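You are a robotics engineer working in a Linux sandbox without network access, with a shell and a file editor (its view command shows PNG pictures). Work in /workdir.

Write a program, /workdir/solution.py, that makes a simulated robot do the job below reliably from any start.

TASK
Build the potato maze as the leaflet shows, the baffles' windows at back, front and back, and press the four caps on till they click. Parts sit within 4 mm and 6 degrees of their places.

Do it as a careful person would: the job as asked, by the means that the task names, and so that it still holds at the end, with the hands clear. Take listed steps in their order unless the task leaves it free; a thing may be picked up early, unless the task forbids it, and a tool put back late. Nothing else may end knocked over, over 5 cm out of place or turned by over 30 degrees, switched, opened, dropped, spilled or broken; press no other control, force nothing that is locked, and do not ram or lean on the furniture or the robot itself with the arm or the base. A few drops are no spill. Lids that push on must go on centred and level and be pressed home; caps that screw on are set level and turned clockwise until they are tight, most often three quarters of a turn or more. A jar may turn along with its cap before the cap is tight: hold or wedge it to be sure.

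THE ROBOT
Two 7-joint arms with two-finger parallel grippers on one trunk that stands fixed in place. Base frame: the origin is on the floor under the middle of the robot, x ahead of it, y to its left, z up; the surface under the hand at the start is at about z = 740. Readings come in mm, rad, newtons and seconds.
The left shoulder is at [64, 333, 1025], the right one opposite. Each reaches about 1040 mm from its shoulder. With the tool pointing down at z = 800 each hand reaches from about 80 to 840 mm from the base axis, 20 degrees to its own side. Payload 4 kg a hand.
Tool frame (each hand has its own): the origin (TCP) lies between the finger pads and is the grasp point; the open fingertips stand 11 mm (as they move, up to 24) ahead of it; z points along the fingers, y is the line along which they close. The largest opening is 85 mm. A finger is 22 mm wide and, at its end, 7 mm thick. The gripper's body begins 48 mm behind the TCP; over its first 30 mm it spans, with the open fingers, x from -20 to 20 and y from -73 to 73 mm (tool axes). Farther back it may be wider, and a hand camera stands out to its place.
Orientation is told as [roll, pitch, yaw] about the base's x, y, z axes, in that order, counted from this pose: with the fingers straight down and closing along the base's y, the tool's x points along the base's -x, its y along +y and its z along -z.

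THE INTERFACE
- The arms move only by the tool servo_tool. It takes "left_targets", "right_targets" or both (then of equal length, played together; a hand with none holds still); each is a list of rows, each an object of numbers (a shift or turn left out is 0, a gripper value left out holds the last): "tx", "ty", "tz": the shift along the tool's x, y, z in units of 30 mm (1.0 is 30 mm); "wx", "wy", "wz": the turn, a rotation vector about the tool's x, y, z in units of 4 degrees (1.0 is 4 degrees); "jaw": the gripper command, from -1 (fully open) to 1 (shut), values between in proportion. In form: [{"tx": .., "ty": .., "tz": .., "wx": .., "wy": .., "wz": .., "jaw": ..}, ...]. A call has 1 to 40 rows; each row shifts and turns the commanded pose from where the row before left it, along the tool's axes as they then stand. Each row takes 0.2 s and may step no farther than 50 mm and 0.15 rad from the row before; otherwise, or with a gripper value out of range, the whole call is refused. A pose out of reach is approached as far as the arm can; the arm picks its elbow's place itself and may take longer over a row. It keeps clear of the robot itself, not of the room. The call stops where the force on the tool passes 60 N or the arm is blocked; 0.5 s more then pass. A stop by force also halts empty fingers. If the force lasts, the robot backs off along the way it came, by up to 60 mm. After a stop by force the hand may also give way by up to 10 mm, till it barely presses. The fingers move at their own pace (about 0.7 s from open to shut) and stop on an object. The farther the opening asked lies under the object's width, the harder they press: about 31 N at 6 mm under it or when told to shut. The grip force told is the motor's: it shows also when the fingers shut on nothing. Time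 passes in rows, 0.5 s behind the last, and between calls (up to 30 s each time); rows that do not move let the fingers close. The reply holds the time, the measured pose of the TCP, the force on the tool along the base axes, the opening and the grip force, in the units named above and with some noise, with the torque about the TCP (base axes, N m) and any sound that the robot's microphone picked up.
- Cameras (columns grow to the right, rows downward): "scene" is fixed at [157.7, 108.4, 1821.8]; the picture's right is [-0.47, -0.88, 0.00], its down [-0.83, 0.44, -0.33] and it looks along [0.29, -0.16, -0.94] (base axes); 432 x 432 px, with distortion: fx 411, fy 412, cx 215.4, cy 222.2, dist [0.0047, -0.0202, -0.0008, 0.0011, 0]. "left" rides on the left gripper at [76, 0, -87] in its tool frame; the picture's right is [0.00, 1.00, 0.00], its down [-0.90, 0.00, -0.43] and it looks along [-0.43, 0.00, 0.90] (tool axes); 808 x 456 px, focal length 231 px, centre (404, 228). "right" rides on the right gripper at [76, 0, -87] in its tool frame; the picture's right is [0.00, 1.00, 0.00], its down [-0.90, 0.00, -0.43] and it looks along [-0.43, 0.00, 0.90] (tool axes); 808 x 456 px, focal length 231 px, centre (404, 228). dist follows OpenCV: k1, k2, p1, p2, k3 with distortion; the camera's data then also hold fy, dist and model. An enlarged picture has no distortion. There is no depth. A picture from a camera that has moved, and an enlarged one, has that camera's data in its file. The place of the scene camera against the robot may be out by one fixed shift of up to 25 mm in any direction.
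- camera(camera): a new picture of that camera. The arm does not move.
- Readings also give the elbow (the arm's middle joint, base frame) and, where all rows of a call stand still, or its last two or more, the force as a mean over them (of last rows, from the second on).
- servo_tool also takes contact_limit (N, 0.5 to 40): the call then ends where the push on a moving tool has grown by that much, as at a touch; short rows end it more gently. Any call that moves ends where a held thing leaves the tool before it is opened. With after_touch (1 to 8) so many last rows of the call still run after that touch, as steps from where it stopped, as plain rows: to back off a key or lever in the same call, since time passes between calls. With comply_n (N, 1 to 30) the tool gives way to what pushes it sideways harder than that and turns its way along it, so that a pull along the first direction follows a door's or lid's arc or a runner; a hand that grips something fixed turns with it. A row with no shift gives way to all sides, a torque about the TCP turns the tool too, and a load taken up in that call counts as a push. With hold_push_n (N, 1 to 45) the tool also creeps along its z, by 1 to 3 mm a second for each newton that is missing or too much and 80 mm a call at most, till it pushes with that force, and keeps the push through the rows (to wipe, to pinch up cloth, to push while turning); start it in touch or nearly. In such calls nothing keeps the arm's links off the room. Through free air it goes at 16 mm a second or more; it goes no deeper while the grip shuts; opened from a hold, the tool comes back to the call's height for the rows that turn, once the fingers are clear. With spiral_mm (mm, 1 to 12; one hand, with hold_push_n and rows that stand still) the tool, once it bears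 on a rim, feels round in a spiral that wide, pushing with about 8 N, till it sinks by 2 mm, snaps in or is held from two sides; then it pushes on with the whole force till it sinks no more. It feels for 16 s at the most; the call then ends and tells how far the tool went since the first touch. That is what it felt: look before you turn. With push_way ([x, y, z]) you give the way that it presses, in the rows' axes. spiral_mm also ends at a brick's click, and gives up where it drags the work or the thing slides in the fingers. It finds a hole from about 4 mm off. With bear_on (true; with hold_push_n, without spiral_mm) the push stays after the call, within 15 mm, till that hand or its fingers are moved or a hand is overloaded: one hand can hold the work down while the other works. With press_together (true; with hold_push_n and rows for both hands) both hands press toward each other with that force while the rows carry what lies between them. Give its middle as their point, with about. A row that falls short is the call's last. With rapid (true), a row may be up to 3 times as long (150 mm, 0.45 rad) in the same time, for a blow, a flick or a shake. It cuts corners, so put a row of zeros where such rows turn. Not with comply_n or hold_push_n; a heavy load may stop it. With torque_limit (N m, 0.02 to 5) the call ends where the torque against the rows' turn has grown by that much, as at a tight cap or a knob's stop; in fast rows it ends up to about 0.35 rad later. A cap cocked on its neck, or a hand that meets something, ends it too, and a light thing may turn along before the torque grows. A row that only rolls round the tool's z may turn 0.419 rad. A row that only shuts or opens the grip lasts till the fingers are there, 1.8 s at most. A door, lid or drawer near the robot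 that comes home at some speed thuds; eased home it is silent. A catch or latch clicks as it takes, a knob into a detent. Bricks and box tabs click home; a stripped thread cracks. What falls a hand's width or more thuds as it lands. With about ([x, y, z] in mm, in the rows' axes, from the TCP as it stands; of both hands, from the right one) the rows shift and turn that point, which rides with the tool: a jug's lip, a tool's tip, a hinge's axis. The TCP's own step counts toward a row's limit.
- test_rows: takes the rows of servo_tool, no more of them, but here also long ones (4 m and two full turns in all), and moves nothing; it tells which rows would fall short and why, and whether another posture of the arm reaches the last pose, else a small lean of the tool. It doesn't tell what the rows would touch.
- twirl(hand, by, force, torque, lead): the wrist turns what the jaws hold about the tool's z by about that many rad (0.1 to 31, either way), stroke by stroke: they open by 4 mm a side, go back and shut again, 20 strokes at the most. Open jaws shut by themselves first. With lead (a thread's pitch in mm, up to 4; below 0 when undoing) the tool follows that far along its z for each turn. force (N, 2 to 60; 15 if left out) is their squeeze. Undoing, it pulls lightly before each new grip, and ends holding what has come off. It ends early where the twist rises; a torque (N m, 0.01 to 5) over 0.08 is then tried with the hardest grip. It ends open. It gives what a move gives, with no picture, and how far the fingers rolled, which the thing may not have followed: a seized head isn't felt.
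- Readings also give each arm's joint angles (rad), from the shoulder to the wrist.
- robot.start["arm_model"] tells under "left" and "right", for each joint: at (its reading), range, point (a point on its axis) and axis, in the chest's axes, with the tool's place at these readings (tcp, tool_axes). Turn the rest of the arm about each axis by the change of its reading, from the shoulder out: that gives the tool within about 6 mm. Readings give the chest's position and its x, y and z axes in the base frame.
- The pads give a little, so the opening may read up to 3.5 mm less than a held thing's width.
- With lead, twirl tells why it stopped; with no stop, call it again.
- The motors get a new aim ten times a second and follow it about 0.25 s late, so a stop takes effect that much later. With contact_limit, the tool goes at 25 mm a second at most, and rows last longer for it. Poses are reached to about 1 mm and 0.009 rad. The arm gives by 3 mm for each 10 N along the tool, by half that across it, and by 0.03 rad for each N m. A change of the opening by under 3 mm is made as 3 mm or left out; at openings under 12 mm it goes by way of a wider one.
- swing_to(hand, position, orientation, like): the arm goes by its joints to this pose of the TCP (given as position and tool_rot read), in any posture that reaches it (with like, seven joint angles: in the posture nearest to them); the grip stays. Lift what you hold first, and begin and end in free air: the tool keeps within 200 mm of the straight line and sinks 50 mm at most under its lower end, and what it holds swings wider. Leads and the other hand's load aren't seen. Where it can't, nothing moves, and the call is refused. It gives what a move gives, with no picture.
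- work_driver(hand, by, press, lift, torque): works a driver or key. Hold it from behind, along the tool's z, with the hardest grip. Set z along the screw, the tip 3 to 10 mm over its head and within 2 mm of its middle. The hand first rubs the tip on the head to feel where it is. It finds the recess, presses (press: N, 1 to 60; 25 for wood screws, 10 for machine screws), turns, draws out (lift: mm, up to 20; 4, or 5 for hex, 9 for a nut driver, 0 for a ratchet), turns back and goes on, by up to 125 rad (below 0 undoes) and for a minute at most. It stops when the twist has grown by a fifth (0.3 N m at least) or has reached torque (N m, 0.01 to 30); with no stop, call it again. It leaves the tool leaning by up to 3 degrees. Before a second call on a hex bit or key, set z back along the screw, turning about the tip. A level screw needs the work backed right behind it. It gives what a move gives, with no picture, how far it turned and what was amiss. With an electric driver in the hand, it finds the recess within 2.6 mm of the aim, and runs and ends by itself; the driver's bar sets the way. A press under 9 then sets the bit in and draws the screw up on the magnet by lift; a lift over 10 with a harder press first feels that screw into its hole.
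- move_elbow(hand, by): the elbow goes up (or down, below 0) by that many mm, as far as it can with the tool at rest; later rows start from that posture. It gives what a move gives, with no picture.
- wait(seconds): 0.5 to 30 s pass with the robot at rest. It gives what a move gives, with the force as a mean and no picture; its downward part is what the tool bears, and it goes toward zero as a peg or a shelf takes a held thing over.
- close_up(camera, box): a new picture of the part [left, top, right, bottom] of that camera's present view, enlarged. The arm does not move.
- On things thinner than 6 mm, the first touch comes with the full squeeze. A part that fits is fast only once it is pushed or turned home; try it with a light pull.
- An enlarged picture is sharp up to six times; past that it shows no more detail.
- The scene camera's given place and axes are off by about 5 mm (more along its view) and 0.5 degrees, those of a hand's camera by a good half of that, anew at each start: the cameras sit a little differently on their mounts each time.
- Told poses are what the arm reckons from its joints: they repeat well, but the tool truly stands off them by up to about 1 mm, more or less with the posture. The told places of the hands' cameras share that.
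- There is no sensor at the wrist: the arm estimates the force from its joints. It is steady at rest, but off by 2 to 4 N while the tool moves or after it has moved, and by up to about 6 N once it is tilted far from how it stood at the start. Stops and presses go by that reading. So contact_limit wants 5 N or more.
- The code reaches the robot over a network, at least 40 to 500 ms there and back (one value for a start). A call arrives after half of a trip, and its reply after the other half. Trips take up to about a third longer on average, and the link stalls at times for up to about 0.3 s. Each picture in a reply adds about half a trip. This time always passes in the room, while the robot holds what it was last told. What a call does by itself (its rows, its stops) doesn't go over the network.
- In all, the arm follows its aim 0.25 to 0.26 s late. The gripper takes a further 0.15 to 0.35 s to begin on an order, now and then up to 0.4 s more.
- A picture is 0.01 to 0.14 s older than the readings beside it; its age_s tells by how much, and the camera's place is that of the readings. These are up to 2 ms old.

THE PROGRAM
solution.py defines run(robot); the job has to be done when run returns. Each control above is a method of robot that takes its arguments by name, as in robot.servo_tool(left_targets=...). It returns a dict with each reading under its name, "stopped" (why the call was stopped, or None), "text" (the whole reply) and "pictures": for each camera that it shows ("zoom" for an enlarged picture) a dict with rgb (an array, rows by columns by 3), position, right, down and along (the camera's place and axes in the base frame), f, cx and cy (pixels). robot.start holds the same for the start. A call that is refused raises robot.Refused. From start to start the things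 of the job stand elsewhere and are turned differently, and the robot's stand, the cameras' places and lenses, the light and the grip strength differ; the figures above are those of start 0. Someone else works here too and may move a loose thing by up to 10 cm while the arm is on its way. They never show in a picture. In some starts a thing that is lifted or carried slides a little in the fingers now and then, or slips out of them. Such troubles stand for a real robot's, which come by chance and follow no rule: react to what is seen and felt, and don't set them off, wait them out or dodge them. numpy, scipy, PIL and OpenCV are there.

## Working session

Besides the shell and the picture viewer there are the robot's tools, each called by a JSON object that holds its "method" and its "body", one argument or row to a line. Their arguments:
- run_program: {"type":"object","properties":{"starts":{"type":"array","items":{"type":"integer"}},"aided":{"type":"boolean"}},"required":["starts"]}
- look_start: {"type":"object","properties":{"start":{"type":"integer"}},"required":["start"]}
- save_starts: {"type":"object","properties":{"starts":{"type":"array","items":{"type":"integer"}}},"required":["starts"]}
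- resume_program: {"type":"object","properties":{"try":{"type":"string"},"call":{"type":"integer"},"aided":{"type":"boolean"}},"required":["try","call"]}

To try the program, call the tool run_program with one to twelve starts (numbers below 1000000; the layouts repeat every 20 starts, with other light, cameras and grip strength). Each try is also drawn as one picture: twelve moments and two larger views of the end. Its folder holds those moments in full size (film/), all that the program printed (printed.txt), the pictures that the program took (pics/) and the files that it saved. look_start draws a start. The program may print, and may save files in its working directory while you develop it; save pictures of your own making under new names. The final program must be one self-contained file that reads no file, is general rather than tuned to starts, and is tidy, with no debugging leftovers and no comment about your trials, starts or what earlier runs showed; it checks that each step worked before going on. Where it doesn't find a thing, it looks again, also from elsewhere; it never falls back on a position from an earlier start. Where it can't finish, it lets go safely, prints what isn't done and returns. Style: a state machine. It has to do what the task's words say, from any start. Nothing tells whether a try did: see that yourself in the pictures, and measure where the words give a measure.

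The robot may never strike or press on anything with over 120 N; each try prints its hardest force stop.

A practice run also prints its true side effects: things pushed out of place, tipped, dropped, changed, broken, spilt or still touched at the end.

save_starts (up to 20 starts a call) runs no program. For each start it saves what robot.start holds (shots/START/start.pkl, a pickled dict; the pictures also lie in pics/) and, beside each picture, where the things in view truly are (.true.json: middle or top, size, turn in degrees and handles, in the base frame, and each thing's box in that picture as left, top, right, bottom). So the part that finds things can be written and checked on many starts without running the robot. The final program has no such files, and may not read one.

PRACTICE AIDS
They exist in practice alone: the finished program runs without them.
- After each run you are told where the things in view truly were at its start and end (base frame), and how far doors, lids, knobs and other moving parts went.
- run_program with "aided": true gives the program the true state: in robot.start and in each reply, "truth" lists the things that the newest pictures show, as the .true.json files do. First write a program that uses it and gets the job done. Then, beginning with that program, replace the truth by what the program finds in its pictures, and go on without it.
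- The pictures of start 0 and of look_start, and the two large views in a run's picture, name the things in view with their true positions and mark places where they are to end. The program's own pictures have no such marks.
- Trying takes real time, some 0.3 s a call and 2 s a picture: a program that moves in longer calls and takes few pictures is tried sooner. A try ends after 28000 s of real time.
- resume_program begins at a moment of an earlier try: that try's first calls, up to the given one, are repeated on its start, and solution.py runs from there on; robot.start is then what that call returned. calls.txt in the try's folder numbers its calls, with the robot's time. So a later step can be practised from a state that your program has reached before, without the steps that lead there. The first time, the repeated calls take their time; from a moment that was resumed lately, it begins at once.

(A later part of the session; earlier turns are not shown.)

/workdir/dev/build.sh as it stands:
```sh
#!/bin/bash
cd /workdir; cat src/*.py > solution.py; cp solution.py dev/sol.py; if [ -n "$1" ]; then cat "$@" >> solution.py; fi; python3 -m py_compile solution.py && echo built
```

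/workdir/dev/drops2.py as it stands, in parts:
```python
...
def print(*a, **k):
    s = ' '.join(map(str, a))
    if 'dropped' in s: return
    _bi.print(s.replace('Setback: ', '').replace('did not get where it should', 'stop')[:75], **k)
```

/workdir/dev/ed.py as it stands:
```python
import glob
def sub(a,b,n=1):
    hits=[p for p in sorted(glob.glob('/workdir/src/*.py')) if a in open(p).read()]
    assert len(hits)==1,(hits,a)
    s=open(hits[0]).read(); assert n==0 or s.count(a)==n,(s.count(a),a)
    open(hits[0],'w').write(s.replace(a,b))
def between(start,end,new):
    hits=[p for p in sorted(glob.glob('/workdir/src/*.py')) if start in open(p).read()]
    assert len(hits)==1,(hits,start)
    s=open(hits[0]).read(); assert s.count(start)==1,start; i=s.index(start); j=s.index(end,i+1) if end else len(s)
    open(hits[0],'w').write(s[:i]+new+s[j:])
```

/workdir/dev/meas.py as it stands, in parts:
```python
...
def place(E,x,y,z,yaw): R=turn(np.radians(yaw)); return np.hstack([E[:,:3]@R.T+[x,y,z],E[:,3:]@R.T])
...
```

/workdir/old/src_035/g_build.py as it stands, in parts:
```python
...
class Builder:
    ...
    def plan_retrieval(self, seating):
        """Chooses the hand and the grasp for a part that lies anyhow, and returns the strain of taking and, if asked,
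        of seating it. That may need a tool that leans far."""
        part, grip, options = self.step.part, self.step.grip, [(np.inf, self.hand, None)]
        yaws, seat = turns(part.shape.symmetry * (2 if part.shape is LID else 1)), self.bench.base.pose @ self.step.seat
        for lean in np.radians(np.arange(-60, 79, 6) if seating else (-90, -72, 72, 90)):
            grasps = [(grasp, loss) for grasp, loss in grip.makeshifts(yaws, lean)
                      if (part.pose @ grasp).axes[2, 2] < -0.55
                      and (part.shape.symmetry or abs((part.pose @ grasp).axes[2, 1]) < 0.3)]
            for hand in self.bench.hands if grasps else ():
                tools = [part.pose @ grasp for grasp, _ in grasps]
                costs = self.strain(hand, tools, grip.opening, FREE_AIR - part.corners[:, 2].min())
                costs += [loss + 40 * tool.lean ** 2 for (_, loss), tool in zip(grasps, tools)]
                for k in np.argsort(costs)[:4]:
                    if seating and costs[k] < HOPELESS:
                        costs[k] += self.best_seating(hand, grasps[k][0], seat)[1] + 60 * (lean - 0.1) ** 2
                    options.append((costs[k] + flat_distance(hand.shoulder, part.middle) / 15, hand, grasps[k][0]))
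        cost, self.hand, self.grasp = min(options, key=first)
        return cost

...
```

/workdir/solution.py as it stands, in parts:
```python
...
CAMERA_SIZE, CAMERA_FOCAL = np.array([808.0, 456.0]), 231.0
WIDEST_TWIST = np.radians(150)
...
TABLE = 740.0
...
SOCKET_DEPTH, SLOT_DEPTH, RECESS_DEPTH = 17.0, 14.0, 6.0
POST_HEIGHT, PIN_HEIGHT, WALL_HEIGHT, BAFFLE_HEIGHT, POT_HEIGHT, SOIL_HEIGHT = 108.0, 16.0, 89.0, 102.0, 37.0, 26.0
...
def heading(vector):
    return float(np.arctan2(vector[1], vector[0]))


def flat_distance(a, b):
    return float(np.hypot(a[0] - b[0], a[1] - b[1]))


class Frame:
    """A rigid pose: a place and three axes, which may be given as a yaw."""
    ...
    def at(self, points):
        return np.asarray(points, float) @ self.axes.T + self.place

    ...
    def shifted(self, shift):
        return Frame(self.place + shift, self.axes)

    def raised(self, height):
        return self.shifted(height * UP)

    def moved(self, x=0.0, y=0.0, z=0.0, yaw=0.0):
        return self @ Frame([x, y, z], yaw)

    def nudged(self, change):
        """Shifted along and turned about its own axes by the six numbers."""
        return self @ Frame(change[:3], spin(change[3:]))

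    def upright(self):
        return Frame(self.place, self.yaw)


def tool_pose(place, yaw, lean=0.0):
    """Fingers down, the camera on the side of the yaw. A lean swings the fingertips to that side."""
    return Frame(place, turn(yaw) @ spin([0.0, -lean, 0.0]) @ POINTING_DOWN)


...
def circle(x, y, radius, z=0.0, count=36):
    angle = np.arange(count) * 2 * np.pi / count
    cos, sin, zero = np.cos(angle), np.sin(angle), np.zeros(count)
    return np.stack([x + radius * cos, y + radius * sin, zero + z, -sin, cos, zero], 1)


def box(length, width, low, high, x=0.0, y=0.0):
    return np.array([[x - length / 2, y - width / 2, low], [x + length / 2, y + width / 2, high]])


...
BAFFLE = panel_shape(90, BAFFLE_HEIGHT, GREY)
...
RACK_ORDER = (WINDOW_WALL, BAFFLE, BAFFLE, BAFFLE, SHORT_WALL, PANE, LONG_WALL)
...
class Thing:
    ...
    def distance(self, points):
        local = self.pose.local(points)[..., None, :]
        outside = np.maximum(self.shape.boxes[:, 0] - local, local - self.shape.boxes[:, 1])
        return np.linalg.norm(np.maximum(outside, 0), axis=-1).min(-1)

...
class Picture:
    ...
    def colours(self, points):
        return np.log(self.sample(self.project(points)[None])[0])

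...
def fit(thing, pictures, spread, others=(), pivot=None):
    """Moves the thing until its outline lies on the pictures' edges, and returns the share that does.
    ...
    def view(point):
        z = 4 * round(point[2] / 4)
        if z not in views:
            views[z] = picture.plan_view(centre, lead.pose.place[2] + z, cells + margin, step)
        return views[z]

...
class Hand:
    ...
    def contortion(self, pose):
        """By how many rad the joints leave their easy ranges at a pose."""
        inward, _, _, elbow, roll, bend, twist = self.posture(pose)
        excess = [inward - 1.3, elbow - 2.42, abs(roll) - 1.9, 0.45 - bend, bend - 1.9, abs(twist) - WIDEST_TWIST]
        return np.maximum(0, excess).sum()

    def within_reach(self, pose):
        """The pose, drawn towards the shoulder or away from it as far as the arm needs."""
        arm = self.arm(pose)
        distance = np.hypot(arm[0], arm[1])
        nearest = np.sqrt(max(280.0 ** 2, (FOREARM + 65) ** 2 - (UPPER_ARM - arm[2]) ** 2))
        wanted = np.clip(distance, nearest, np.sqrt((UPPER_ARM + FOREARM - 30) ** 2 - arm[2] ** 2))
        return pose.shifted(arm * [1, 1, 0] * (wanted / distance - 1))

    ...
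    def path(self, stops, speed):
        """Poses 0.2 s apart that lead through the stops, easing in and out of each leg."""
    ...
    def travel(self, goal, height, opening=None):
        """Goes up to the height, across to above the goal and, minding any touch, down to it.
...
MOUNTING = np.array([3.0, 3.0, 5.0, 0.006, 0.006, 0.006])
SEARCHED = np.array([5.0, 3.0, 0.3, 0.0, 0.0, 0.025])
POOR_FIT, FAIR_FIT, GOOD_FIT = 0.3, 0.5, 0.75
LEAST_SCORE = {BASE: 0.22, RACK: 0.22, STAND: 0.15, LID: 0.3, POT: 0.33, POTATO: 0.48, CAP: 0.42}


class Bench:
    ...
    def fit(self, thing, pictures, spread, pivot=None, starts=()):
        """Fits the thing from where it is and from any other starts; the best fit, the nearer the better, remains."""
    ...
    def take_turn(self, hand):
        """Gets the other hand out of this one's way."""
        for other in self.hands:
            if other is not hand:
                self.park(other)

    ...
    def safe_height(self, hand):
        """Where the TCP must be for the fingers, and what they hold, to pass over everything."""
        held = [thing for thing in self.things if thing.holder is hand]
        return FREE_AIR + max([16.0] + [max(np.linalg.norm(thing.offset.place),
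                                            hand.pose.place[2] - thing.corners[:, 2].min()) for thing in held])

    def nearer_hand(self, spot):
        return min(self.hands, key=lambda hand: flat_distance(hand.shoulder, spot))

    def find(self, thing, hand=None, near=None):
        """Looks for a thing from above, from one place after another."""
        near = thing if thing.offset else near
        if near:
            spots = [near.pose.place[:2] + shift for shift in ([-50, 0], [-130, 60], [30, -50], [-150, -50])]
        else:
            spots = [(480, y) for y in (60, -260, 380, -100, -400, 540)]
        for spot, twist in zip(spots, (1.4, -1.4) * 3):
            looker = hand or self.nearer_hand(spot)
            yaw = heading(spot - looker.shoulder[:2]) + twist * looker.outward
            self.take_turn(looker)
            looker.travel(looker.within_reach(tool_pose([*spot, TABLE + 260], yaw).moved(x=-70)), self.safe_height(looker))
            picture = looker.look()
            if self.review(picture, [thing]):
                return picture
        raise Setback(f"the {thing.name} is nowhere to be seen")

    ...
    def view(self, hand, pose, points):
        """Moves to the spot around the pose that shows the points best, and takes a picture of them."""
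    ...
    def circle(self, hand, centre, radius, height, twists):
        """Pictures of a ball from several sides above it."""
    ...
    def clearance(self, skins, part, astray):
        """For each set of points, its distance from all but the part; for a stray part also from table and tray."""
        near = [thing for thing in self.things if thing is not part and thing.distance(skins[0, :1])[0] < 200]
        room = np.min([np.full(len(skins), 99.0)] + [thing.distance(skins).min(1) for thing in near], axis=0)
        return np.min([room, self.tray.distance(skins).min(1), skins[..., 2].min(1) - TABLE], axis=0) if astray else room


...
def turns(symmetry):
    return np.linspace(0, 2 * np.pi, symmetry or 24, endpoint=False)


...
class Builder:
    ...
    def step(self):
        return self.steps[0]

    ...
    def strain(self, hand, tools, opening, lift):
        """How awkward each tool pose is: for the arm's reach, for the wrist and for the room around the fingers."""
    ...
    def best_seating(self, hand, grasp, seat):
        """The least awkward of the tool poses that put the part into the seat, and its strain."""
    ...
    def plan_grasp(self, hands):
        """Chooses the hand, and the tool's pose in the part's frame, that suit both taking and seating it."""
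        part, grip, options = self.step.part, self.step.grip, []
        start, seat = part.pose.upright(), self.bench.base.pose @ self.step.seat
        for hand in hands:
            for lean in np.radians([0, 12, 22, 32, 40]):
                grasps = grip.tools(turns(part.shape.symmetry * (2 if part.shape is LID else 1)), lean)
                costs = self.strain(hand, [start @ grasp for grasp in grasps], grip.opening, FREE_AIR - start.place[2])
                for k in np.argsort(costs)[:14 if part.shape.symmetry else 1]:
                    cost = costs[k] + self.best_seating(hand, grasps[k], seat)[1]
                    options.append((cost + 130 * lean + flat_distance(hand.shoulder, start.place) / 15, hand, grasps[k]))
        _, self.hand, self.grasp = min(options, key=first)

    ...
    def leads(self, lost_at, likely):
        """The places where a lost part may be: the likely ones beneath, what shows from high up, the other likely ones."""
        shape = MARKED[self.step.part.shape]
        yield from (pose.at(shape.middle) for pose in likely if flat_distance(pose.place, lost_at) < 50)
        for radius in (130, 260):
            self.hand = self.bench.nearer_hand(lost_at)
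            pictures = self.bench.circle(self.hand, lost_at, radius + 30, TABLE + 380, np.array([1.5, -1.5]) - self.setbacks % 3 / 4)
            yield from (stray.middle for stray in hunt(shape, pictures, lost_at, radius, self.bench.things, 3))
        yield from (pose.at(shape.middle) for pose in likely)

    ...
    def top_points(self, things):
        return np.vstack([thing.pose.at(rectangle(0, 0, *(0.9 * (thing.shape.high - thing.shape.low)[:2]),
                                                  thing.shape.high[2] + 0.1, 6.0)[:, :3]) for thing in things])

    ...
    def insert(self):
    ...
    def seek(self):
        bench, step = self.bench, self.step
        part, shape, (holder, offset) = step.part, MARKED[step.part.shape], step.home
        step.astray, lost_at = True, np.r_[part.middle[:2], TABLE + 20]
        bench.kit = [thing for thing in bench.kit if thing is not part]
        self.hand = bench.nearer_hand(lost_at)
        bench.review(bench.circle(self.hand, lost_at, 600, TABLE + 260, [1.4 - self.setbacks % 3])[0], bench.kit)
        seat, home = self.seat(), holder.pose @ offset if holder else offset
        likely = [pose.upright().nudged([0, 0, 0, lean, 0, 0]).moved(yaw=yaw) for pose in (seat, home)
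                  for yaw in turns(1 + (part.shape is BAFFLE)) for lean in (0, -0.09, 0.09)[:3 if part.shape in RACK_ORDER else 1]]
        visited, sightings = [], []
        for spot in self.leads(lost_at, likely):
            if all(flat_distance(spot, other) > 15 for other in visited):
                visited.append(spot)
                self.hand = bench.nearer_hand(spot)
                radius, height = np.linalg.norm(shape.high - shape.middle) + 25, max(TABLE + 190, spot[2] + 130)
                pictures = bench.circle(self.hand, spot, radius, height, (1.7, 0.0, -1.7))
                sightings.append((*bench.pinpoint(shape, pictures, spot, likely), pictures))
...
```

```bash
cd /workdir && cat src/d_vision.py; dev/build.sh; awk 'length>120 {n++} length>125 {m++} END {print n, m}' solution.py; python3 - <<'E'
import re,collections
s=open('/workdir/solution.py').read()
c=collections.Counter(re.findall(r'[A-Za-z_]\w*',re.sub(r'""".*?"""|#.*','',s,flags=re.S if 0 else 0)))
names=set(re.findall(r'def (\w+)',s))|set(re.findall(r'\b([A-Z][A-Z_]{2,})\b',s))|set(re.findall(r'self\.(\w+)',s))
print([n for n in names if c[n]<2])
E
```

```text
# ---------------------------------------------------------------- pictures

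class Picture:
    """A hand camera's picture, with the fingers that stand in it."""

    def __init__(self, data, hand):
        self.hand = hand
        self.focal, self.centre = data["f"], np.array([data["cx"], data["cy"]])
        axes = np.array([data["right"], data["down"], data["along"]]).T
        self.told = Frame(data["position"], Rotation.from_matrix(axes).as_matrix())
        self.light = cv2.GaussianBlur(np.asarray(data["rgb"], np.float32), (0, 0), 0.9) + 12.0
        self.gripper = Thing("gripper", gripper_shape(hand.width), hand.pose)

    @property
    def camera(self):
        return self.told.nudged(self.hand.mount)

    def project(self, points):
        seen = self.camera.local(points)
        return self.centre + self.focal * seen[..., :2] / np.maximum(seen[..., 2:], 1.0)

    def shows(self, pixels, margin=3.0):
        return np.all((pixels > margin) & (pixels < np.array(self.light.shape[1::-1]) - margin), axis=-1)

    def sample(self, pixels):
        spots = (pixels - 0.5).astype(np.float32)
        return cv2.remap(self.light, spots[..., 0], spots[..., 1], cv2.INTER_LINEAR, borderMode=cv2.BORDER_REPLICATE)

    def visible(self, points, others):
        seen = self.shows(self.project(points))
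        for other in [self.gripper, *others]:
            seen &= ~other.hides(points, self.camera.place)
        return seen

    def colours(self, points):
        return np.log(self.sample(self.project(points)[None])[0])

    def edge_peaks(self, pixels, normals, spans, count=5):
        """The strongest edges within each point's span (px): their offsets and their clearness (0 to 1)."""
        span = np.ceil(spans.max())
        steps = np.arange(-span - 1, span + 1.01, 0.5)
        rays = pixels[:, None] + steps[None, :, None] * normals[:, None]
        along = normals[:, None, ::-1] * [1, -1]
        profile = np.mean([self.sample(rays + k * along) for k in range(-2, 3)], 0)
        slope = np.linalg.norm(profile[:, 2:] - profile[:, :-2], axis=2)
        contrast = np.linalg.norm(np.log(profile[:, 3:-1] / profile[:, 1:-3]), axis=2) / np.sqrt(3)
        before, middle, after = slope[:, :-2], slope[:, 1:-1], slope[:, 2:]
        strength = contrast * ((middle >= before) & (middle > after) & (abs(steps[2:-2]) <= spans[:, None]))
        offsets = steps[2:-2] + 0.25 * (before - after) / np.minimum(before - 2 * middle + after, -1e-6)
        best = np.argsort(-strength, 1)[:, :count]
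        offsets, strength = np.take_along_axis(offsets, best, 1), np.take_along_axis(strength, best, 1)
        floor = np.maximum(0.025, 0.15 * strength[:, :1])
        return np.clip(offsets, -span, span), strength ** 3 / (strength ** 3 + floor ** 3)

    def edge_distances(self):
        """For eight directions across an edge, how far (px) each pixel lies from such an edge."""
        view = cv2.GaussianBlur(np.sqrt(self.light), (0, 0), 0.7)
        field = ((np.gradient(view, axis=1) + 1j * np.gradient(view, axis=0)) ** 2).sum(2)
        field = cv2.GaussianBlur(field.real, (0, 0), 1.2) + 1j * cv2.GaussianBlur(field.imag, (0, 0), 1.2)
        slope = 100 * np.sqrt(field / np.quantile(abs(field), 0.35))
        edges = cv2.Canny(np.int16(slope.real), np.int16(slope.imag), 200, 330, L2gradient=True) > 0
        gaps = [~edges | (abs(wrap(np.angle(field) - k * np.pi / 4)) > 0.6) for k in range(8)]
        return np.array([cv2.distanceTransform(np.uint8(gap), cv2.DIST_L2, 3) for gap in gaps])

    def uncovered(self, things):
        """The pixels that show neither the gripper nor any of the things."""
        free = np.ones(self.light.shape[:2], np.uint8)
        for thing in (self.gripper, *things):
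            for low, high in thing.shape.boxes:
                pixels = self.project(thing.pose.at(lattice(low - 3, high + 3)))
                cv2.fillConvexPoly(free, cv2.convexHull(np.int32(np.clip(pixels, -1e4, 1e4))), 0)
        return np.pad(free[1:-1, 1:-1], 1)

    def plan_view(self, centre, z, half, step):
        """On a level square around the centre: the edges' directions (doubled angles, as complex numbers),
        the same counted from the direction that upright edges take there, and the colours."""
        line = np.arange(-2 * half, 2 * half + 1) * step / 2
        points = np.stack(np.meshgrid(centre[0] + line, centre[1] + line, [z], indexing="ij"), -1)[:, :, 0]
        pixels = self.project(points)
        view = cv2.GaussianBlur(np.log(self.sample(pixels)), (0, 0), 0.7)
        slope = np.gradient(view, axis=0) + 1j * np.gradient(view, axis=1)
        field = (slope ** 2).mean(2) / ((abs(slope) ** 2).mean(2) + 0.03 ** 2) * self.shows(pixels)
        field = (cv2.GaussianBlur(field.real, (0, 0), 1.3) + 1j * cv2.GaussianBlur(field.imag, (0, 0), 1.3))[::2, ::2]
        outward = (points[::2, ::2] - self.camera.place) @ [1, -1j, 0]
        upright = field * outward ** 2 / (abs(outward) ** 2 + 30 ** 2)
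        return field.astype(np.complex64), upright.real, np.where(self.shows(pixels)[..., None], view, 0)[::2, ::2]


def colour_match(colours, colour):
    """How like the colour each one is. All strong reds count as one, for gloss makes them paler."""
    return np.exp(-((np.minimum(-np.diff(colours), [RED[0], np.inf]) - colour) ** 2).sum(-1) / (2 * 0.17 ** 2))


def best_change(offsets, clearness, slopes, blur, reach, start):
    """The change, in standard deviations, that lays the most outline points on edges. Many starts
    climb while the edges are sharpened from the reach down to their own blur; the best one remains.
    Points count for more where few others tell the same, as at the ends of a long thing."""
    changes = start[None]
    if reach.max() > 1.5:
        changes = np.vstack([changes, np.random.default_rng(0).normal(size=(255, len(start)))])
    leverage = (slopes * np.linalg.solve(slopes.T @ slopes + np.eye(len(start)), slopes.T).T).sum(1)
    trust = min(0.1, 15.0 / len(slopes)) * np.clip(leverage / leverage.mean(), 0.5, 8.0)
    for width in [*np.geomspace(reach / 4, 0.2, 6), 0, 0]:
        sigma = np.hypot(blur, width)
        misses = offsets - ((changes - start) @ slopes.T)[..., None]
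        likeness = clearness * np.exp(-0.5 * (misses / sigma[:, None]) ** 2)
        score = likeness.max(2) @ trust - 0.1 * (changes ** 2).sum(1)
        keep = np.argsort(-score)[:max(1, len(changes) // 2)]
        changes, likeness, misses = changes[keep], likeness[keep] * (trust / sigma ** 2)[:, None], misses[keep]
        curvature = (likeness.sum(2)[:, None] * slopes.T) @ slopes + np.eye(len(start))
        pull = (likeness * misses).sum(2) @ slopes - changes
        changes = changes + np.linalg.solve(curvature, pull[..., None])[..., 0]
    return changes[0]


def fit(thing, pictures, spread, others=(), pivot=None):
    """Moves the thing until its outline lies on the pictures' edges, and returns the share that does.
    The spread tells how far it may shift along and turn about the pivot's axes; six more numbers
    let the camera's mount change too."""
    pivot, hand = pivot or thing.pose, pictures[0].hand
    held, mount = pivot.inverse() @ thing.pose, hand.mount
    scale = np.diag(np.r_[spread, np.zeros(12 - len(spread))])[np.flatnonzero(spread)]
    change = np.zeros(len(scale))
    members = [other for other in others if other.holder is thing and other.shape in (POST, LID)]

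    def apply(values):
        thing.pose, hand.mount = pivot.nudged((values @ scale)[:6]) @ held, mount + (values @ scale)[6:]

    def measure(picture, leeway):
        edges = thing.outline(picture.camera.place, [picture.gripper, *others], members)
        edges = edges[picture.shows(picture.project(thing.pose.at(edges[:, :3])))]
        if not len(edges):
            return None
        points = thing.pose.at(edges[:, :3])
        pixels, size = picture.project(points), picture.camera.local(points)[:, 2:] / picture.focal
        normals = (picture.project(thing.pose.at(edges[:, :3] + 0.1 * edges[:, 3:])) - pixels)[:, ::-1] * [-1, 1]
        normals /= np.linalg.norm(normals, axis=1, keepdims=True) + 1e-9
        slopes = []
        for step in 0.01 * np.eye(len(change)):
            apply(change + step)
            slopes.append(((picture.project(thing.pose.at(edges[:, :3])) - pixels) * normals).sum(1) / 0.01)
        apply(change)
        slopes = np.transpose(slopes) * size
        reach = 0.7 + 2 * thing.shape.roughness + leeway * np.linalg.norm(slopes, axis=1)
        offsets, clearness = picture.edge_peaks(pixels, normals, np.clip(reach / size[:, 0], 3, 120))
        return offsets * size, clearness, slopes, np.hypot(thing.shape.roughness, 0.5 * size[:, 0]), reach

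    for leeway in (2.5, 0.0, 0.0):
        found = [rows for rows in (measure(picture, leeway) for picture in pictures) if rows]
        if sum(len(rows[0]) for rows in found) < 12:
            apply(0 * change)
            return 0.0
        offsets, clearness, slopes, blur, reach = map(np.concatenate, zip(*found))
        step = best_change(offsets, clearness, slopes, blur, reach, change) - change
        change += step
        apply(change)
    misses = offsets - (slopes @ step)[:, None]
    return float((clearness * (abs(misses) < 0.25 + 1.5 * blur[:, None])).max(1).mean())


def search(things, picture, centre, radius, yaws, count=3):
    """The poses within the radius where the first thing, with the others that it bears, best matches the picture."""
    lead, step = things[0], 3.0 if radius > 100 and len(yaws) > 1 else 2.0
    edges, spots = lead.outline(lead.pose.at(1e5 * UP), things, things[1:]), []
    for thing in things:
        frame = lead.pose.inverse() @ thing.pose
        spots += [(frame.at(spot), thing.shape.colour) for spot in thing.shape.spots]
    edges = edges[(abs(edges[:, 5]) < 0.5) | ((edges[:, 2] > 10) & (np.round(edges[:, 2] / 4) % 6 == 0))]
    edges = edges[::1 + len(edges) // 160]
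    cells = int(radius / step)
    margin = int(np.hypot(edges[:, 0], edges[:, 1]).max() / step) + 2
    views, matches, best = {}, {}, []

    def window(image, point):
        x, y = margin + np.round(point[:2] / step).astype(int)
        return image[x:x + 2 * cells + 1, y:y + 2 * cells + 1]

    def view(point):
        z = 4 * round(point[2] / 4)
        if z not in views:
            views[z] = picture.plan_view(centre, lead.pose.place[2] + z, cells + margin, step)
        return views[z]

    def match(point, colour):
        key = (round(point[2] / 4), *colour)
        if key not in matches:
            matches[key] = colour_match(view(point)[2], colour)
        return matches[key]

    def agreement(row):
        if abs(row[5]) > 0.5:
            return -window(view(row)[1], row)
        return -(window(view(row)[0], row) * complex(row[3], -row[4]) ** 2).real

    for yaw in yaws:
        turned = (edges.reshape(-1, 3) @ turn(yaw).T).reshape(-1, 6)
        score = sum(map(agreement, turned)) / len(edges)
        if spots:
            score *= 0.2 + sum(window(match(spot, colour), turn(yaw) @ spot) for spot, colour in spots) / len(spots)
        for _ in range(count):
            x, y = np.unravel_index(np.argmax(score), score.shape)
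            place = [centre[0] + (x - cells) * step, centre[1] + (y - cells) * step, lead.pose.place[2]]
            best.append((float(score[x, y]), Frame(place, yaw)))
            score[max(0, x - 5):x + 6, max(0, y - 5):y + 6] = -1
    poses = []
    for score, pose in sorted(best, key=first, reverse=True):
        if len(poses) < count and not any(flat_distance(pose.place, other.place) < 12
                                          and abs(wrap(pose.yaw - other.yaw)) < 0.2 for _, other in poses):
            poses.append((score, pose))
    return poses


def hunt(shape, pictures, centre, radius, things, count=6):
    """The poses within the radius, in any attitude, where the shape best matches the pictures.
    Random ones climb towards the edges, which are sharpened while the poorer poses drop out."""
    random, half = np.random.default_rng(0), shape.high - shape.middle
    size, around = np.linalg.norm(half), np.arange(16) * np.pi / 8
    edges = shape.edges[random.permutation(len(shape.edges))[:48]] - np.r_[shape.middle, 0, 0, 0]
    bodies = [body[::6] - shape.middle for body in shape.bodies]
    lookalikes = [thing for thing in things if thing.shape in MARKED and thing.shape.colour == shape.colour]
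    maps = [(picture, picture.edge_distances(), picture.uncovered(lookalikes),
             [colour_match(np.log(picture.light), colour) for _, colour in shape.patches]) for picture in pictures]

    def likeness(places, axes, blur):
        sums, sameness = np.zeros((1 + len(shape.patches), 2, len(places))), 0.0
        for picture, distances, free, matches in maps:
            def project(points):
                return picture.project(points @ axes.transpose(0, 2, 1) + places[:, None])

            def cells(pixels):
                return tuple(np.clip(pixels[..., 1 - k], 0, free.shape[k] - 1).astype(int) for k in (0, 1))

            pixels = project(edges[:, :3])
            across = np.angle((project(edges[:, :3] + edges[:, 3:]) - pixels) @ [1j, -1])
            for body in map(project, bodies):
                outermost = np.argmax(body @ [np.cos(around), np.sin(around)], axis=1)
                pixels = np.hstack([pixels, np.take_along_axis(body, outermost[..., None], 1)])
                across = np.hstack([across, np.tile(around, (len(places), 1))])
            rim = cells(pixels)
            gaps = distances[(np.round(across * 8 / np.pi).astype(int) % 8, *rim)] * picture.camera.local(places)[:, 2:]
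            sums[0] += np.mean([free[rim] / (1 + (gaps / picture.focal / blur) ** 2), free[rim]], axis=2)
            sameness += abs(np.exp(2j * across).mean(1)) / len(maps)
            for k, (points, _) in enumerate(shape.patches):
                inside = cells(project(points - shape.middle))
                sums[k + 1] += np.mean([free[inside] * matches[k][inside], free[inside]], axis=2)
        shares = sums[:, 0] / (sums[:, 1] + 0.4)
        return shares[0] * np.prod(0.15 + shares[1:], axis=0) * (1 - 0.5 * sameness ** 4)

    def lowest(axes):
        return (np.vstack([edges[:, :3], *bodies]) @ axes[:, 2].T).min(0)

    def scatter(number):
        tilts = random.normal(size=(number, 3)) * random.choice([0.0, 0.2, 0.5], (number, 1), p=[0.4, 0.45, 0.15])
        yaws = np.outer(random.uniform(0, 2 * np.pi, number), UP)
        axes = spin(yaws) @ spin(tilts) @ random.choice(QUARTER_TURNS, number)
        levels = TABLE + random.choice([0, 0, 0, 5, 23, 23, 45, 110], number) - lowest(axes)
        return np.c_[centre[:2] + random.uniform(-radius, radius, (number, 2)), levels], axes

    def settle(places, axes, blur, keep):
        score = likeness(places, axes, blur)
        best = np.argsort(-score)[:keep]
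        return places[best], axes[best], score[best]

    blur, batches = min(7.0, size / 4), 8 + radius ** 2 // 1500
    places, axes, _ = map(np.concatenate, zip(*(settle(*scatter(5000), blur, 80) for _ in range(batches))))
    for keep in (1200, 500, 200, 100):
        places, axes, score = settle(places, axes, blur, keep)
        for _ in range(30):
            steps = random.normal(size=(2, len(places), 3)) * random.uniform(0, blur, (len(places), 1))
            new_places, new_axes = places + steps[0], axes @ spin(steps[1] / np.maximum(size / 2.5, size - half))
            new_places[:, 2] = np.maximum(new_places[:, 2], TABLE - lowest(new_axes))
            new_score = likeness(new_places, new_axes, blur)
            better = new_score > score
            places[better], axes[better], score[better] = new_places[better], new_axes[better], new_score[better]
        blur = max(1.5, 0.6 * blur)
    found = []
    for k in np.argsort(-score):
        stray = Thing("stray", shape, Frame(places[k] - axes[k] @ shape.middle, axes[k]))
        core = stray.pose.at(shape.patches[0][0])
        if (len(found) < count and all(other.distance(core).max() > size / 12 + 1 for other in found)
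                and all((thing.distance(core) == 0).mean() < 0.25 for thing in things)):
            found.append(stray)
    return found


def fit_anyhow(stray, pictures, others, leeways):
    """Fits a thing that may lie in any attitude. Returns its merit: for its edges, for their number and for its colours."""
    half = stray.shape.high - stray.shape.middle
    size, before = np.linalg.norm(half), stray.middle
    for leeway in leeways:
        spread = leeway / np.r_[1, 1, 1, np.maximum(size / 2.5, size - half)]
        merit = fit(stray, pictures, spread, others, Frame(stray.middle, stray.pose.axes))
    for points, colour in stray.shape.patches:
        match = np.mean([colour_match(picture.colours(stray.pose.at(points)), colour) for picture in pictures])
        merit *= min(1.0, 0.5 + match)
    shown = np.mean([len(stray.outline(picture.camera.place, others)) for picture in pictures])
    return (merit + 0.05 * np.log(shown / 100 + 0.01)) * (np.linalg.norm(stray.middle - before) < 25)
built
25 6
['BORDER_REPLICATE', 'TCP', '__matmul__', 'INTER_LINEAR']
```

```bash
cd /workdir && awk 'length>120 {print FILENAME":"FNR": "$0}' src/*.py
```

```text
src/c_shapes.py:74:         return [Frame(self.middle - axes @ self.middle, axes) for axes in alike if self.symmetry == 2 or axes[0, 0] == 1]
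src/c_shapes.py:97:     boxes = [box(2 * half, 2 * half, 0, SOCKET_DEPTH), box(2 * core, 2 * core, 0, top), box(7, 7, top, top + PIN_HEIGHT)]
src/d_vision.py:289:     """Fits a thing that may lie in any attitude. Returns its merit: for its edges, for their number and for its colours."""
src/e_hand.py:74:         return np.array([-self.outward * heading(arm), shoulder, 0, elbow, self.outward * roll, bend, self.outward * twist])
src/e_hand.py:211:             pixels = np.clip(CAMERA_SIZE / 2 + CAMERA_FOCAL * seen[:, :2] / np.maximum(seen[:, 2:], 1.0), 0, CAMERA_SIZE)
src/f_bench.py:29:         self.kit = [self.base, self.rack, self.stand, self.lid, self.pot, self.potato, *self.caps, *self.posts, *self.panels]
src/f_bench.py:105:         edge = max([0.0] + [(hand.outward * thing.corners[:, 1]).max() for thing in self.things if thing.holder is None])
src/f_bench.py:131:             looker.travel(looker.within_reach(tool_pose([*spot, TABLE + 260], yaw).moved(x=-70)), self.safe_height(looker))
src/f_bench.py:142:         for twist, height, back, aside in ((2.0, 200, 50, 40), (0.9, 260, 50, -70), (-0.3, 185, 60, 0), (-1.4, 220, 50, 70)):
src/f_bench.py:159:         if len(pictures) < 3 or self.fit(thing, pictures, np.r_[1.0, 1.0, 0.0, 0.0, 0.0, 0.005, MOUNTING / 3]) < GOOD_FIT:
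src/f_bench.py:179:         hand.travel(max((hand.within_reach(pose.shifted(shift)) for shift in shifts), key=worth), self.safe_height(hand))
src/f_bench.py:187:             hand.travel(hand.within_reach(tool_pose([*centre[:2], height], bearing + twist)), self.safe_height(hand), 85)
src/f_bench.py:210:         return np.min([room, self.tray.distance(skins).min(1), skins[..., 2].min(1) - TABLE], axis=0) if astray else room
src/g_build.py:53:             *(Step(baffle, [x, 0, -SLOT_DEPTH], yaw, SLOT_DEPTH) for baffle, x, yaw in zip(baffles, SLOTS, (90, -90, 90))),
src/g_build.py:101:         return bool(self.steps) and self.step.part.holder is self.hand and self.hand.width > 0.85 * self.step.grip.width - 1
src/g_build.py:124:             cost[k] += 2 * twist ** 2 + 1000 * (twist > WIDEST_TWIST) + 600 * max(hand.contortion(tool), hand.contortion(lifted))
src/g_build.py:152:                     options.append((cost + 130 * lean + flat_distance(hand.shoulder, start.place) / 15, hand, grasps[k]))
src/g_build.py:167:                 costs += [loss + 40 * tool.lean ** 2 + 150 * sum(tool.axes[:, 2] @ way > 0.98 for way in self.step.blocked)
src/g_build.py:178:         leanings = [part.pose.upright().nudged([0, 0, 0, lean, 0, 0]) for lean in (-0.08, 0.08) if part.shape in RACK_ORDER]
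src/g_build.py:260:         """The places where a lost part may be: the likely ones beneath, what shows from high up, the other likely ones."""
src/g_build.py:265:             pictures = self.bench.circle(self.hand, lost_at, radius + 30, TABLE + 380, np.array([1.5, -1.5]) - self.setbacks % 3 / 4)
src/g_build.py:457:         picture = bench.view(hand, tool_pose([*cap.pose.place[:2], bench.safe_height(hand) + 20], yaw), self.top_points([cap]))
src/g_build.py:515:                   for yaw in turns(1 + (part.shape is BAFFLE)) for lean in (0, -0.09, 0.09)[:3 if part.shape in RACK_ORDER else 1]]
src/g_build.py:572:         moves = [Frame(middle + [x, y, 0], yaw) @ Frame(-middle) for x in (-10, 0, 10) for y in (-10, 0, 10) for yaw in turns(16)]
src/g_build.py:573:         room = self.bench.clearance(np.array([(move @ lying).raised(10).at(part.shape.corners) for move in moves]), part, True)
```

```bash
cd /workdir && python3 - <<'E'
import sys; sys.path.insert(0,'dev')
from ed import sub
sub("""        return [Frame(self.middle - axes @ self.middle, axes) for axes in alike if self.symmetry == 2 or axes[0, 0] == 1]""",
"""        return [Frame(self.middle - axes @ self.middle, axes) for axes in alike
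                if self.symmetry == 2 or axes[0, 0] == 1]""")
sub("""    boxes = [box(2 * half, 2 * half, 0, SOCKET_DEPTH), box(2 * core, 2 * core, 0, top), box(7, 7, top, top + PIN_HEIGHT)]""",
"""    boxes = [box(2 * half, 2 * half, 0, SOCKET_DEPTH), box(2 * core, 2 * core, 0, top),
             box(7, 7, top, top + PIN_HEIGHT)]""")
sub("Returns its merit: for its edges, for their number and for its colours.","Returns its merit: for its edges, their number and its colours.")
sub("""        return np.array([-self.outward * heading(arm), shoulder, 0, elbow, self.outward * roll, bend, self.outward * twist])""",
"""        mirror = self.outward
        return np.array([-mirror * heading(arm), shoulder, 0, elbow, mirror * roll, bend, mirror * twist])""")
sub("""            pixels = np.clip(CAMERA_SIZE / 2 + CAMERA_FOCAL * seen[:, :2] / np.maximum(seen[:, 2:], 1.0), 0, CAMERA_SIZE)""",
"""            slopes = seen[:, :2] / np.maximum(seen[:, 2:], 1.0)
            pixels = np.clip(CAMERA_SIZE / 2 + CAMERA_FOCAL * slopes, 0, CAMERA_SIZE)""")
sub("""self.pot, self.potato, *self.caps, *self.posts, *self.panels]""","""self.pot, self.potato,
                    *self.caps, *self.posts, *self.panels]""")
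sub("""        edge = max([0.0] + [(hand.outward * thing.corners[:, 1]).max() for thing in self.things if thing.holder is None])""",
"""        standing = [thing for thing in self.things if thing.holder is None]
        edge = max([0.0] + [(hand.outward * thing.corners[:, 1]).max() for thing in standing])""")
sub("""            self.take_turn(looker)
            looker.travel(looker.within_reach(tool_pose([*spot, TABLE + 260], yaw).moved(x=-70)), self.safe_height(looker))""",
"""            pose = tool_pose([*spot, TABLE + 260], yaw).moved(x=-70)
            self.take_turn(looker)
            looker.travel(looker.within_reach(pose), self.safe_height(looker))""")
sub("""        for twist, height, back, aside in ((2.0, 200, 50, 40), (0.9, 260, 50, -70), (-0.3, 185, 60, 0), (-1.4, 220, 50, 70)):""",
"""        for twist, height, back, aside in CALIBRATION_VIEWS:""")
sub("""POOR_FIT, FAIR_FIT, GOOD_FIT = 0.3, 0.5, 0.75
""","""POOR_FIT, FAIR_FIT, GOOD_FIT = 0.3, 0.5, 0.75
CALIBRATION_VIEWS = ((2.0, 200, 50, 40), (0.9, 260, 50, -70), (-0.3, 185, 60, 0), (-1.4, 220, 50, 70))
""")
sub("""        if len(pictures) < 3 or self.fit(thing, pictures, np.r_[1.0, 1.0, 0.0, 0.0, 0.0, 0.005, MOUNTING / 3]) < GOOD_FIT:""",
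"""        spread = np.r_[1.0, 1.0, 0.0, 0.0, 0.0, 0.005, MOUNTING / 3]
        if len(pictures) < 3 or self.fit(thing, pictures, spread) < GOOD_FIT:""")
sub("""        hand.travel(max((hand.within_reach(pose.shifted(shift)) for shift in shifts), key=worth), self.safe_height(hand))""",
"""        best = max((hand.within_reach(pose.shifted(shift)) for shift in shifts), key=worth)
        hand.travel(best, self.safe_height(hand))""")
sub("""            hand.travel(hand.within_reach(tool_pose([*centre[:2], height], bearing + twist)), self.safe_height(hand), 85)""",
"""            pose = tool_pose([*centre[:2], height], bearing + twist)
            hand.travel(hand.within_reach(pose), self.safe_height(hand), 85)""")
sub("""        return np.min([room, self.tray.distance(skins).min(1), skins[..., 2].min(1) - TABLE], axis=0) if astray else room""",
"""        if astray:
            room = np.min([room, self.tray.distance(skins).min(1), skins[..., 2].min(1) - TABLE], axis=0)
        return room""")
sub("""yaw, SLOT_DEPTH) for baffle, x, yaw in zip""","""yaw, SLOT_DEPTH)
              for baffle, x, yaw in zip""")
sub("""        return bool(self.steps) and self.step.part.holder is self.hand and self.hand.width > 0.85 * self.step.grip.width - 1""",
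"""        return (bool(self.steps) and self.step.part.holder is self.hand
                and self.hand.width > 0.85 * self.step.grip.width - 1)""")
sub("""            cost[k] += 2 * twist ** 2 + 1000 * (twist > WIDEST_TWIST) + 600 * max(hand.contortion(tool), hand.contortion(lifted))""",
"""            cost[k] += 2 * twist ** 2 + 1000 * (twist > WIDEST_TWIST)
            cost[k] += 600 * max(hand.contortion(tool), hand.contortion(lifted))""")
sub("""                    cost = costs[k] + self.best_seating(hand, grasps[k], seat)[1]
                    options.append((cost + 130 * lean + flat_distance(hand.shoulder, start.place) / 15, hand, grasps[k]))""",
"""                    cost = costs[k] + self.best_seating(hand, grasps[k], seat)[1] + 130 * lean
                    options.append((cost + flat_distance(hand.shoulder, start.place) / 15, hand, grasps[k]))""")
sub("""                costs += [loss + 40 * tool.lean ** 2 + 150 * sum(tool.axes[:, 2] @ way > 0.98 for way in self.step.blocked)
                          for (_, loss), tool in zip(grasps, tools)]""",
"""                costs += [loss + 40 * tool.lean ** 2 for (_, loss), tool in zip(grasps, tools)]
                costs += [150 * sum(tool.axes[:, 2] @ way > 0.98 for way in self.step.blocked) for tool in tools]""")
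sub("""        leanings = [part.pose.upright().nudged([0, 0, 0, lean, 0, 0]) for lean in (-0.08, 0.08) if part.shape in RACK_ORDER]""",
"""        leans = (-0.08, 0.08) if part.shape in RACK_ORDER else ()
        leanings = [part.pose.upright().nudged([0, 0, 0, lean, 0, 0]) for lean in leans]""")
sub("The places where a lost part may be: the likely ones beneath, what shows from high up, the other likely ones.","Where a lost part may be: the likely places beneath, what shows from high up, the other likely places.")
sub("""            self.hand = self.bench.nearer_hand(lost_at)
            pictures = self.bench.circle(self.hand, lost_at, radius + 30, TABLE + 380, np.array([1.5, -1.5]) - self.setbacks % 3 / 4)""",
"""            self.hand, twists = self.bench.nearer_hand(lost_at), np.array([1.5, -1.5]) - self.setbacks % 3 / 4
            pictures = self.bench.circle(self.hand, lost_at, radius + 30, TABLE + 380, twists)""")
sub("""        picture = bench.view(hand, tool_pose([*cap.pose.place[:2], bench.safe_height(hand) + 20], yaw), self.top_points([cap]))""",
"""        above = tool_pose([*cap.pose.place[:2], bench.safe_height(hand) + 20], yaw)
        picture = bench.view(hand, above, self.top_points([cap]))""")
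sub("""        likely = [pose.upright().nudged([0, 0, 0, lean, 0, 0]).moved(yaw=yaw) for pose in (seat, home)
                  for yaw in turns(1 + (part.shape is BAFFLE)) for lean in (0, -0.09, 0.09)[:3 if part.shape in RACK_ORDER else 1]]""",
"""        leans = (0, -0.09, 0.09) if part.shape in RACK_ORDER else (0,)
        likely = [pose.upright().nudged([0, 0, 0, lean, 0, 0]).moved(yaw=yaw)
                  for pose in (seat, home) for yaw in turns(1 + (part.shape is BAFFLE)) for lean in leans]""")
sub("""Frame(-middle) for x in (-10, 0, 10) for y in (-10, 0, 10) for yaw in turns(16)]
        room = self.bench.clearance(np.array([(move @ lying).raised(10).at(part.shape.corners) for move in moves]), part, True)
        cost = self.strain(hand, [move @ self.taken_at for move in moves], opening, lift) + 50 * np.maximum(0, 4 - room)""",
"""Frame(-middle)
                 for x in (-10, 0, 10) for y in (-10, 0, 10) for yaw in turns(16)]
        corners = np.array([(move @ lying).raised(10).at(part.shape.corners) for move in moves])
        cost = 50 * np.maximum(0, 4 - self.bench.clearance(corners, part, True))
        cost += self.strain(hand, [move @ self.taken_at for move in moves], opening, lift)""")
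E
awk 'length>120 {print FILENAME":"FNR": "$0}' src/*.py; dev/build.sh; python3 -m pyflakes solution.py 2>&1 | head; cp -r src old/src_037
```

```text
built
python3.13: No module named pyflakes
```

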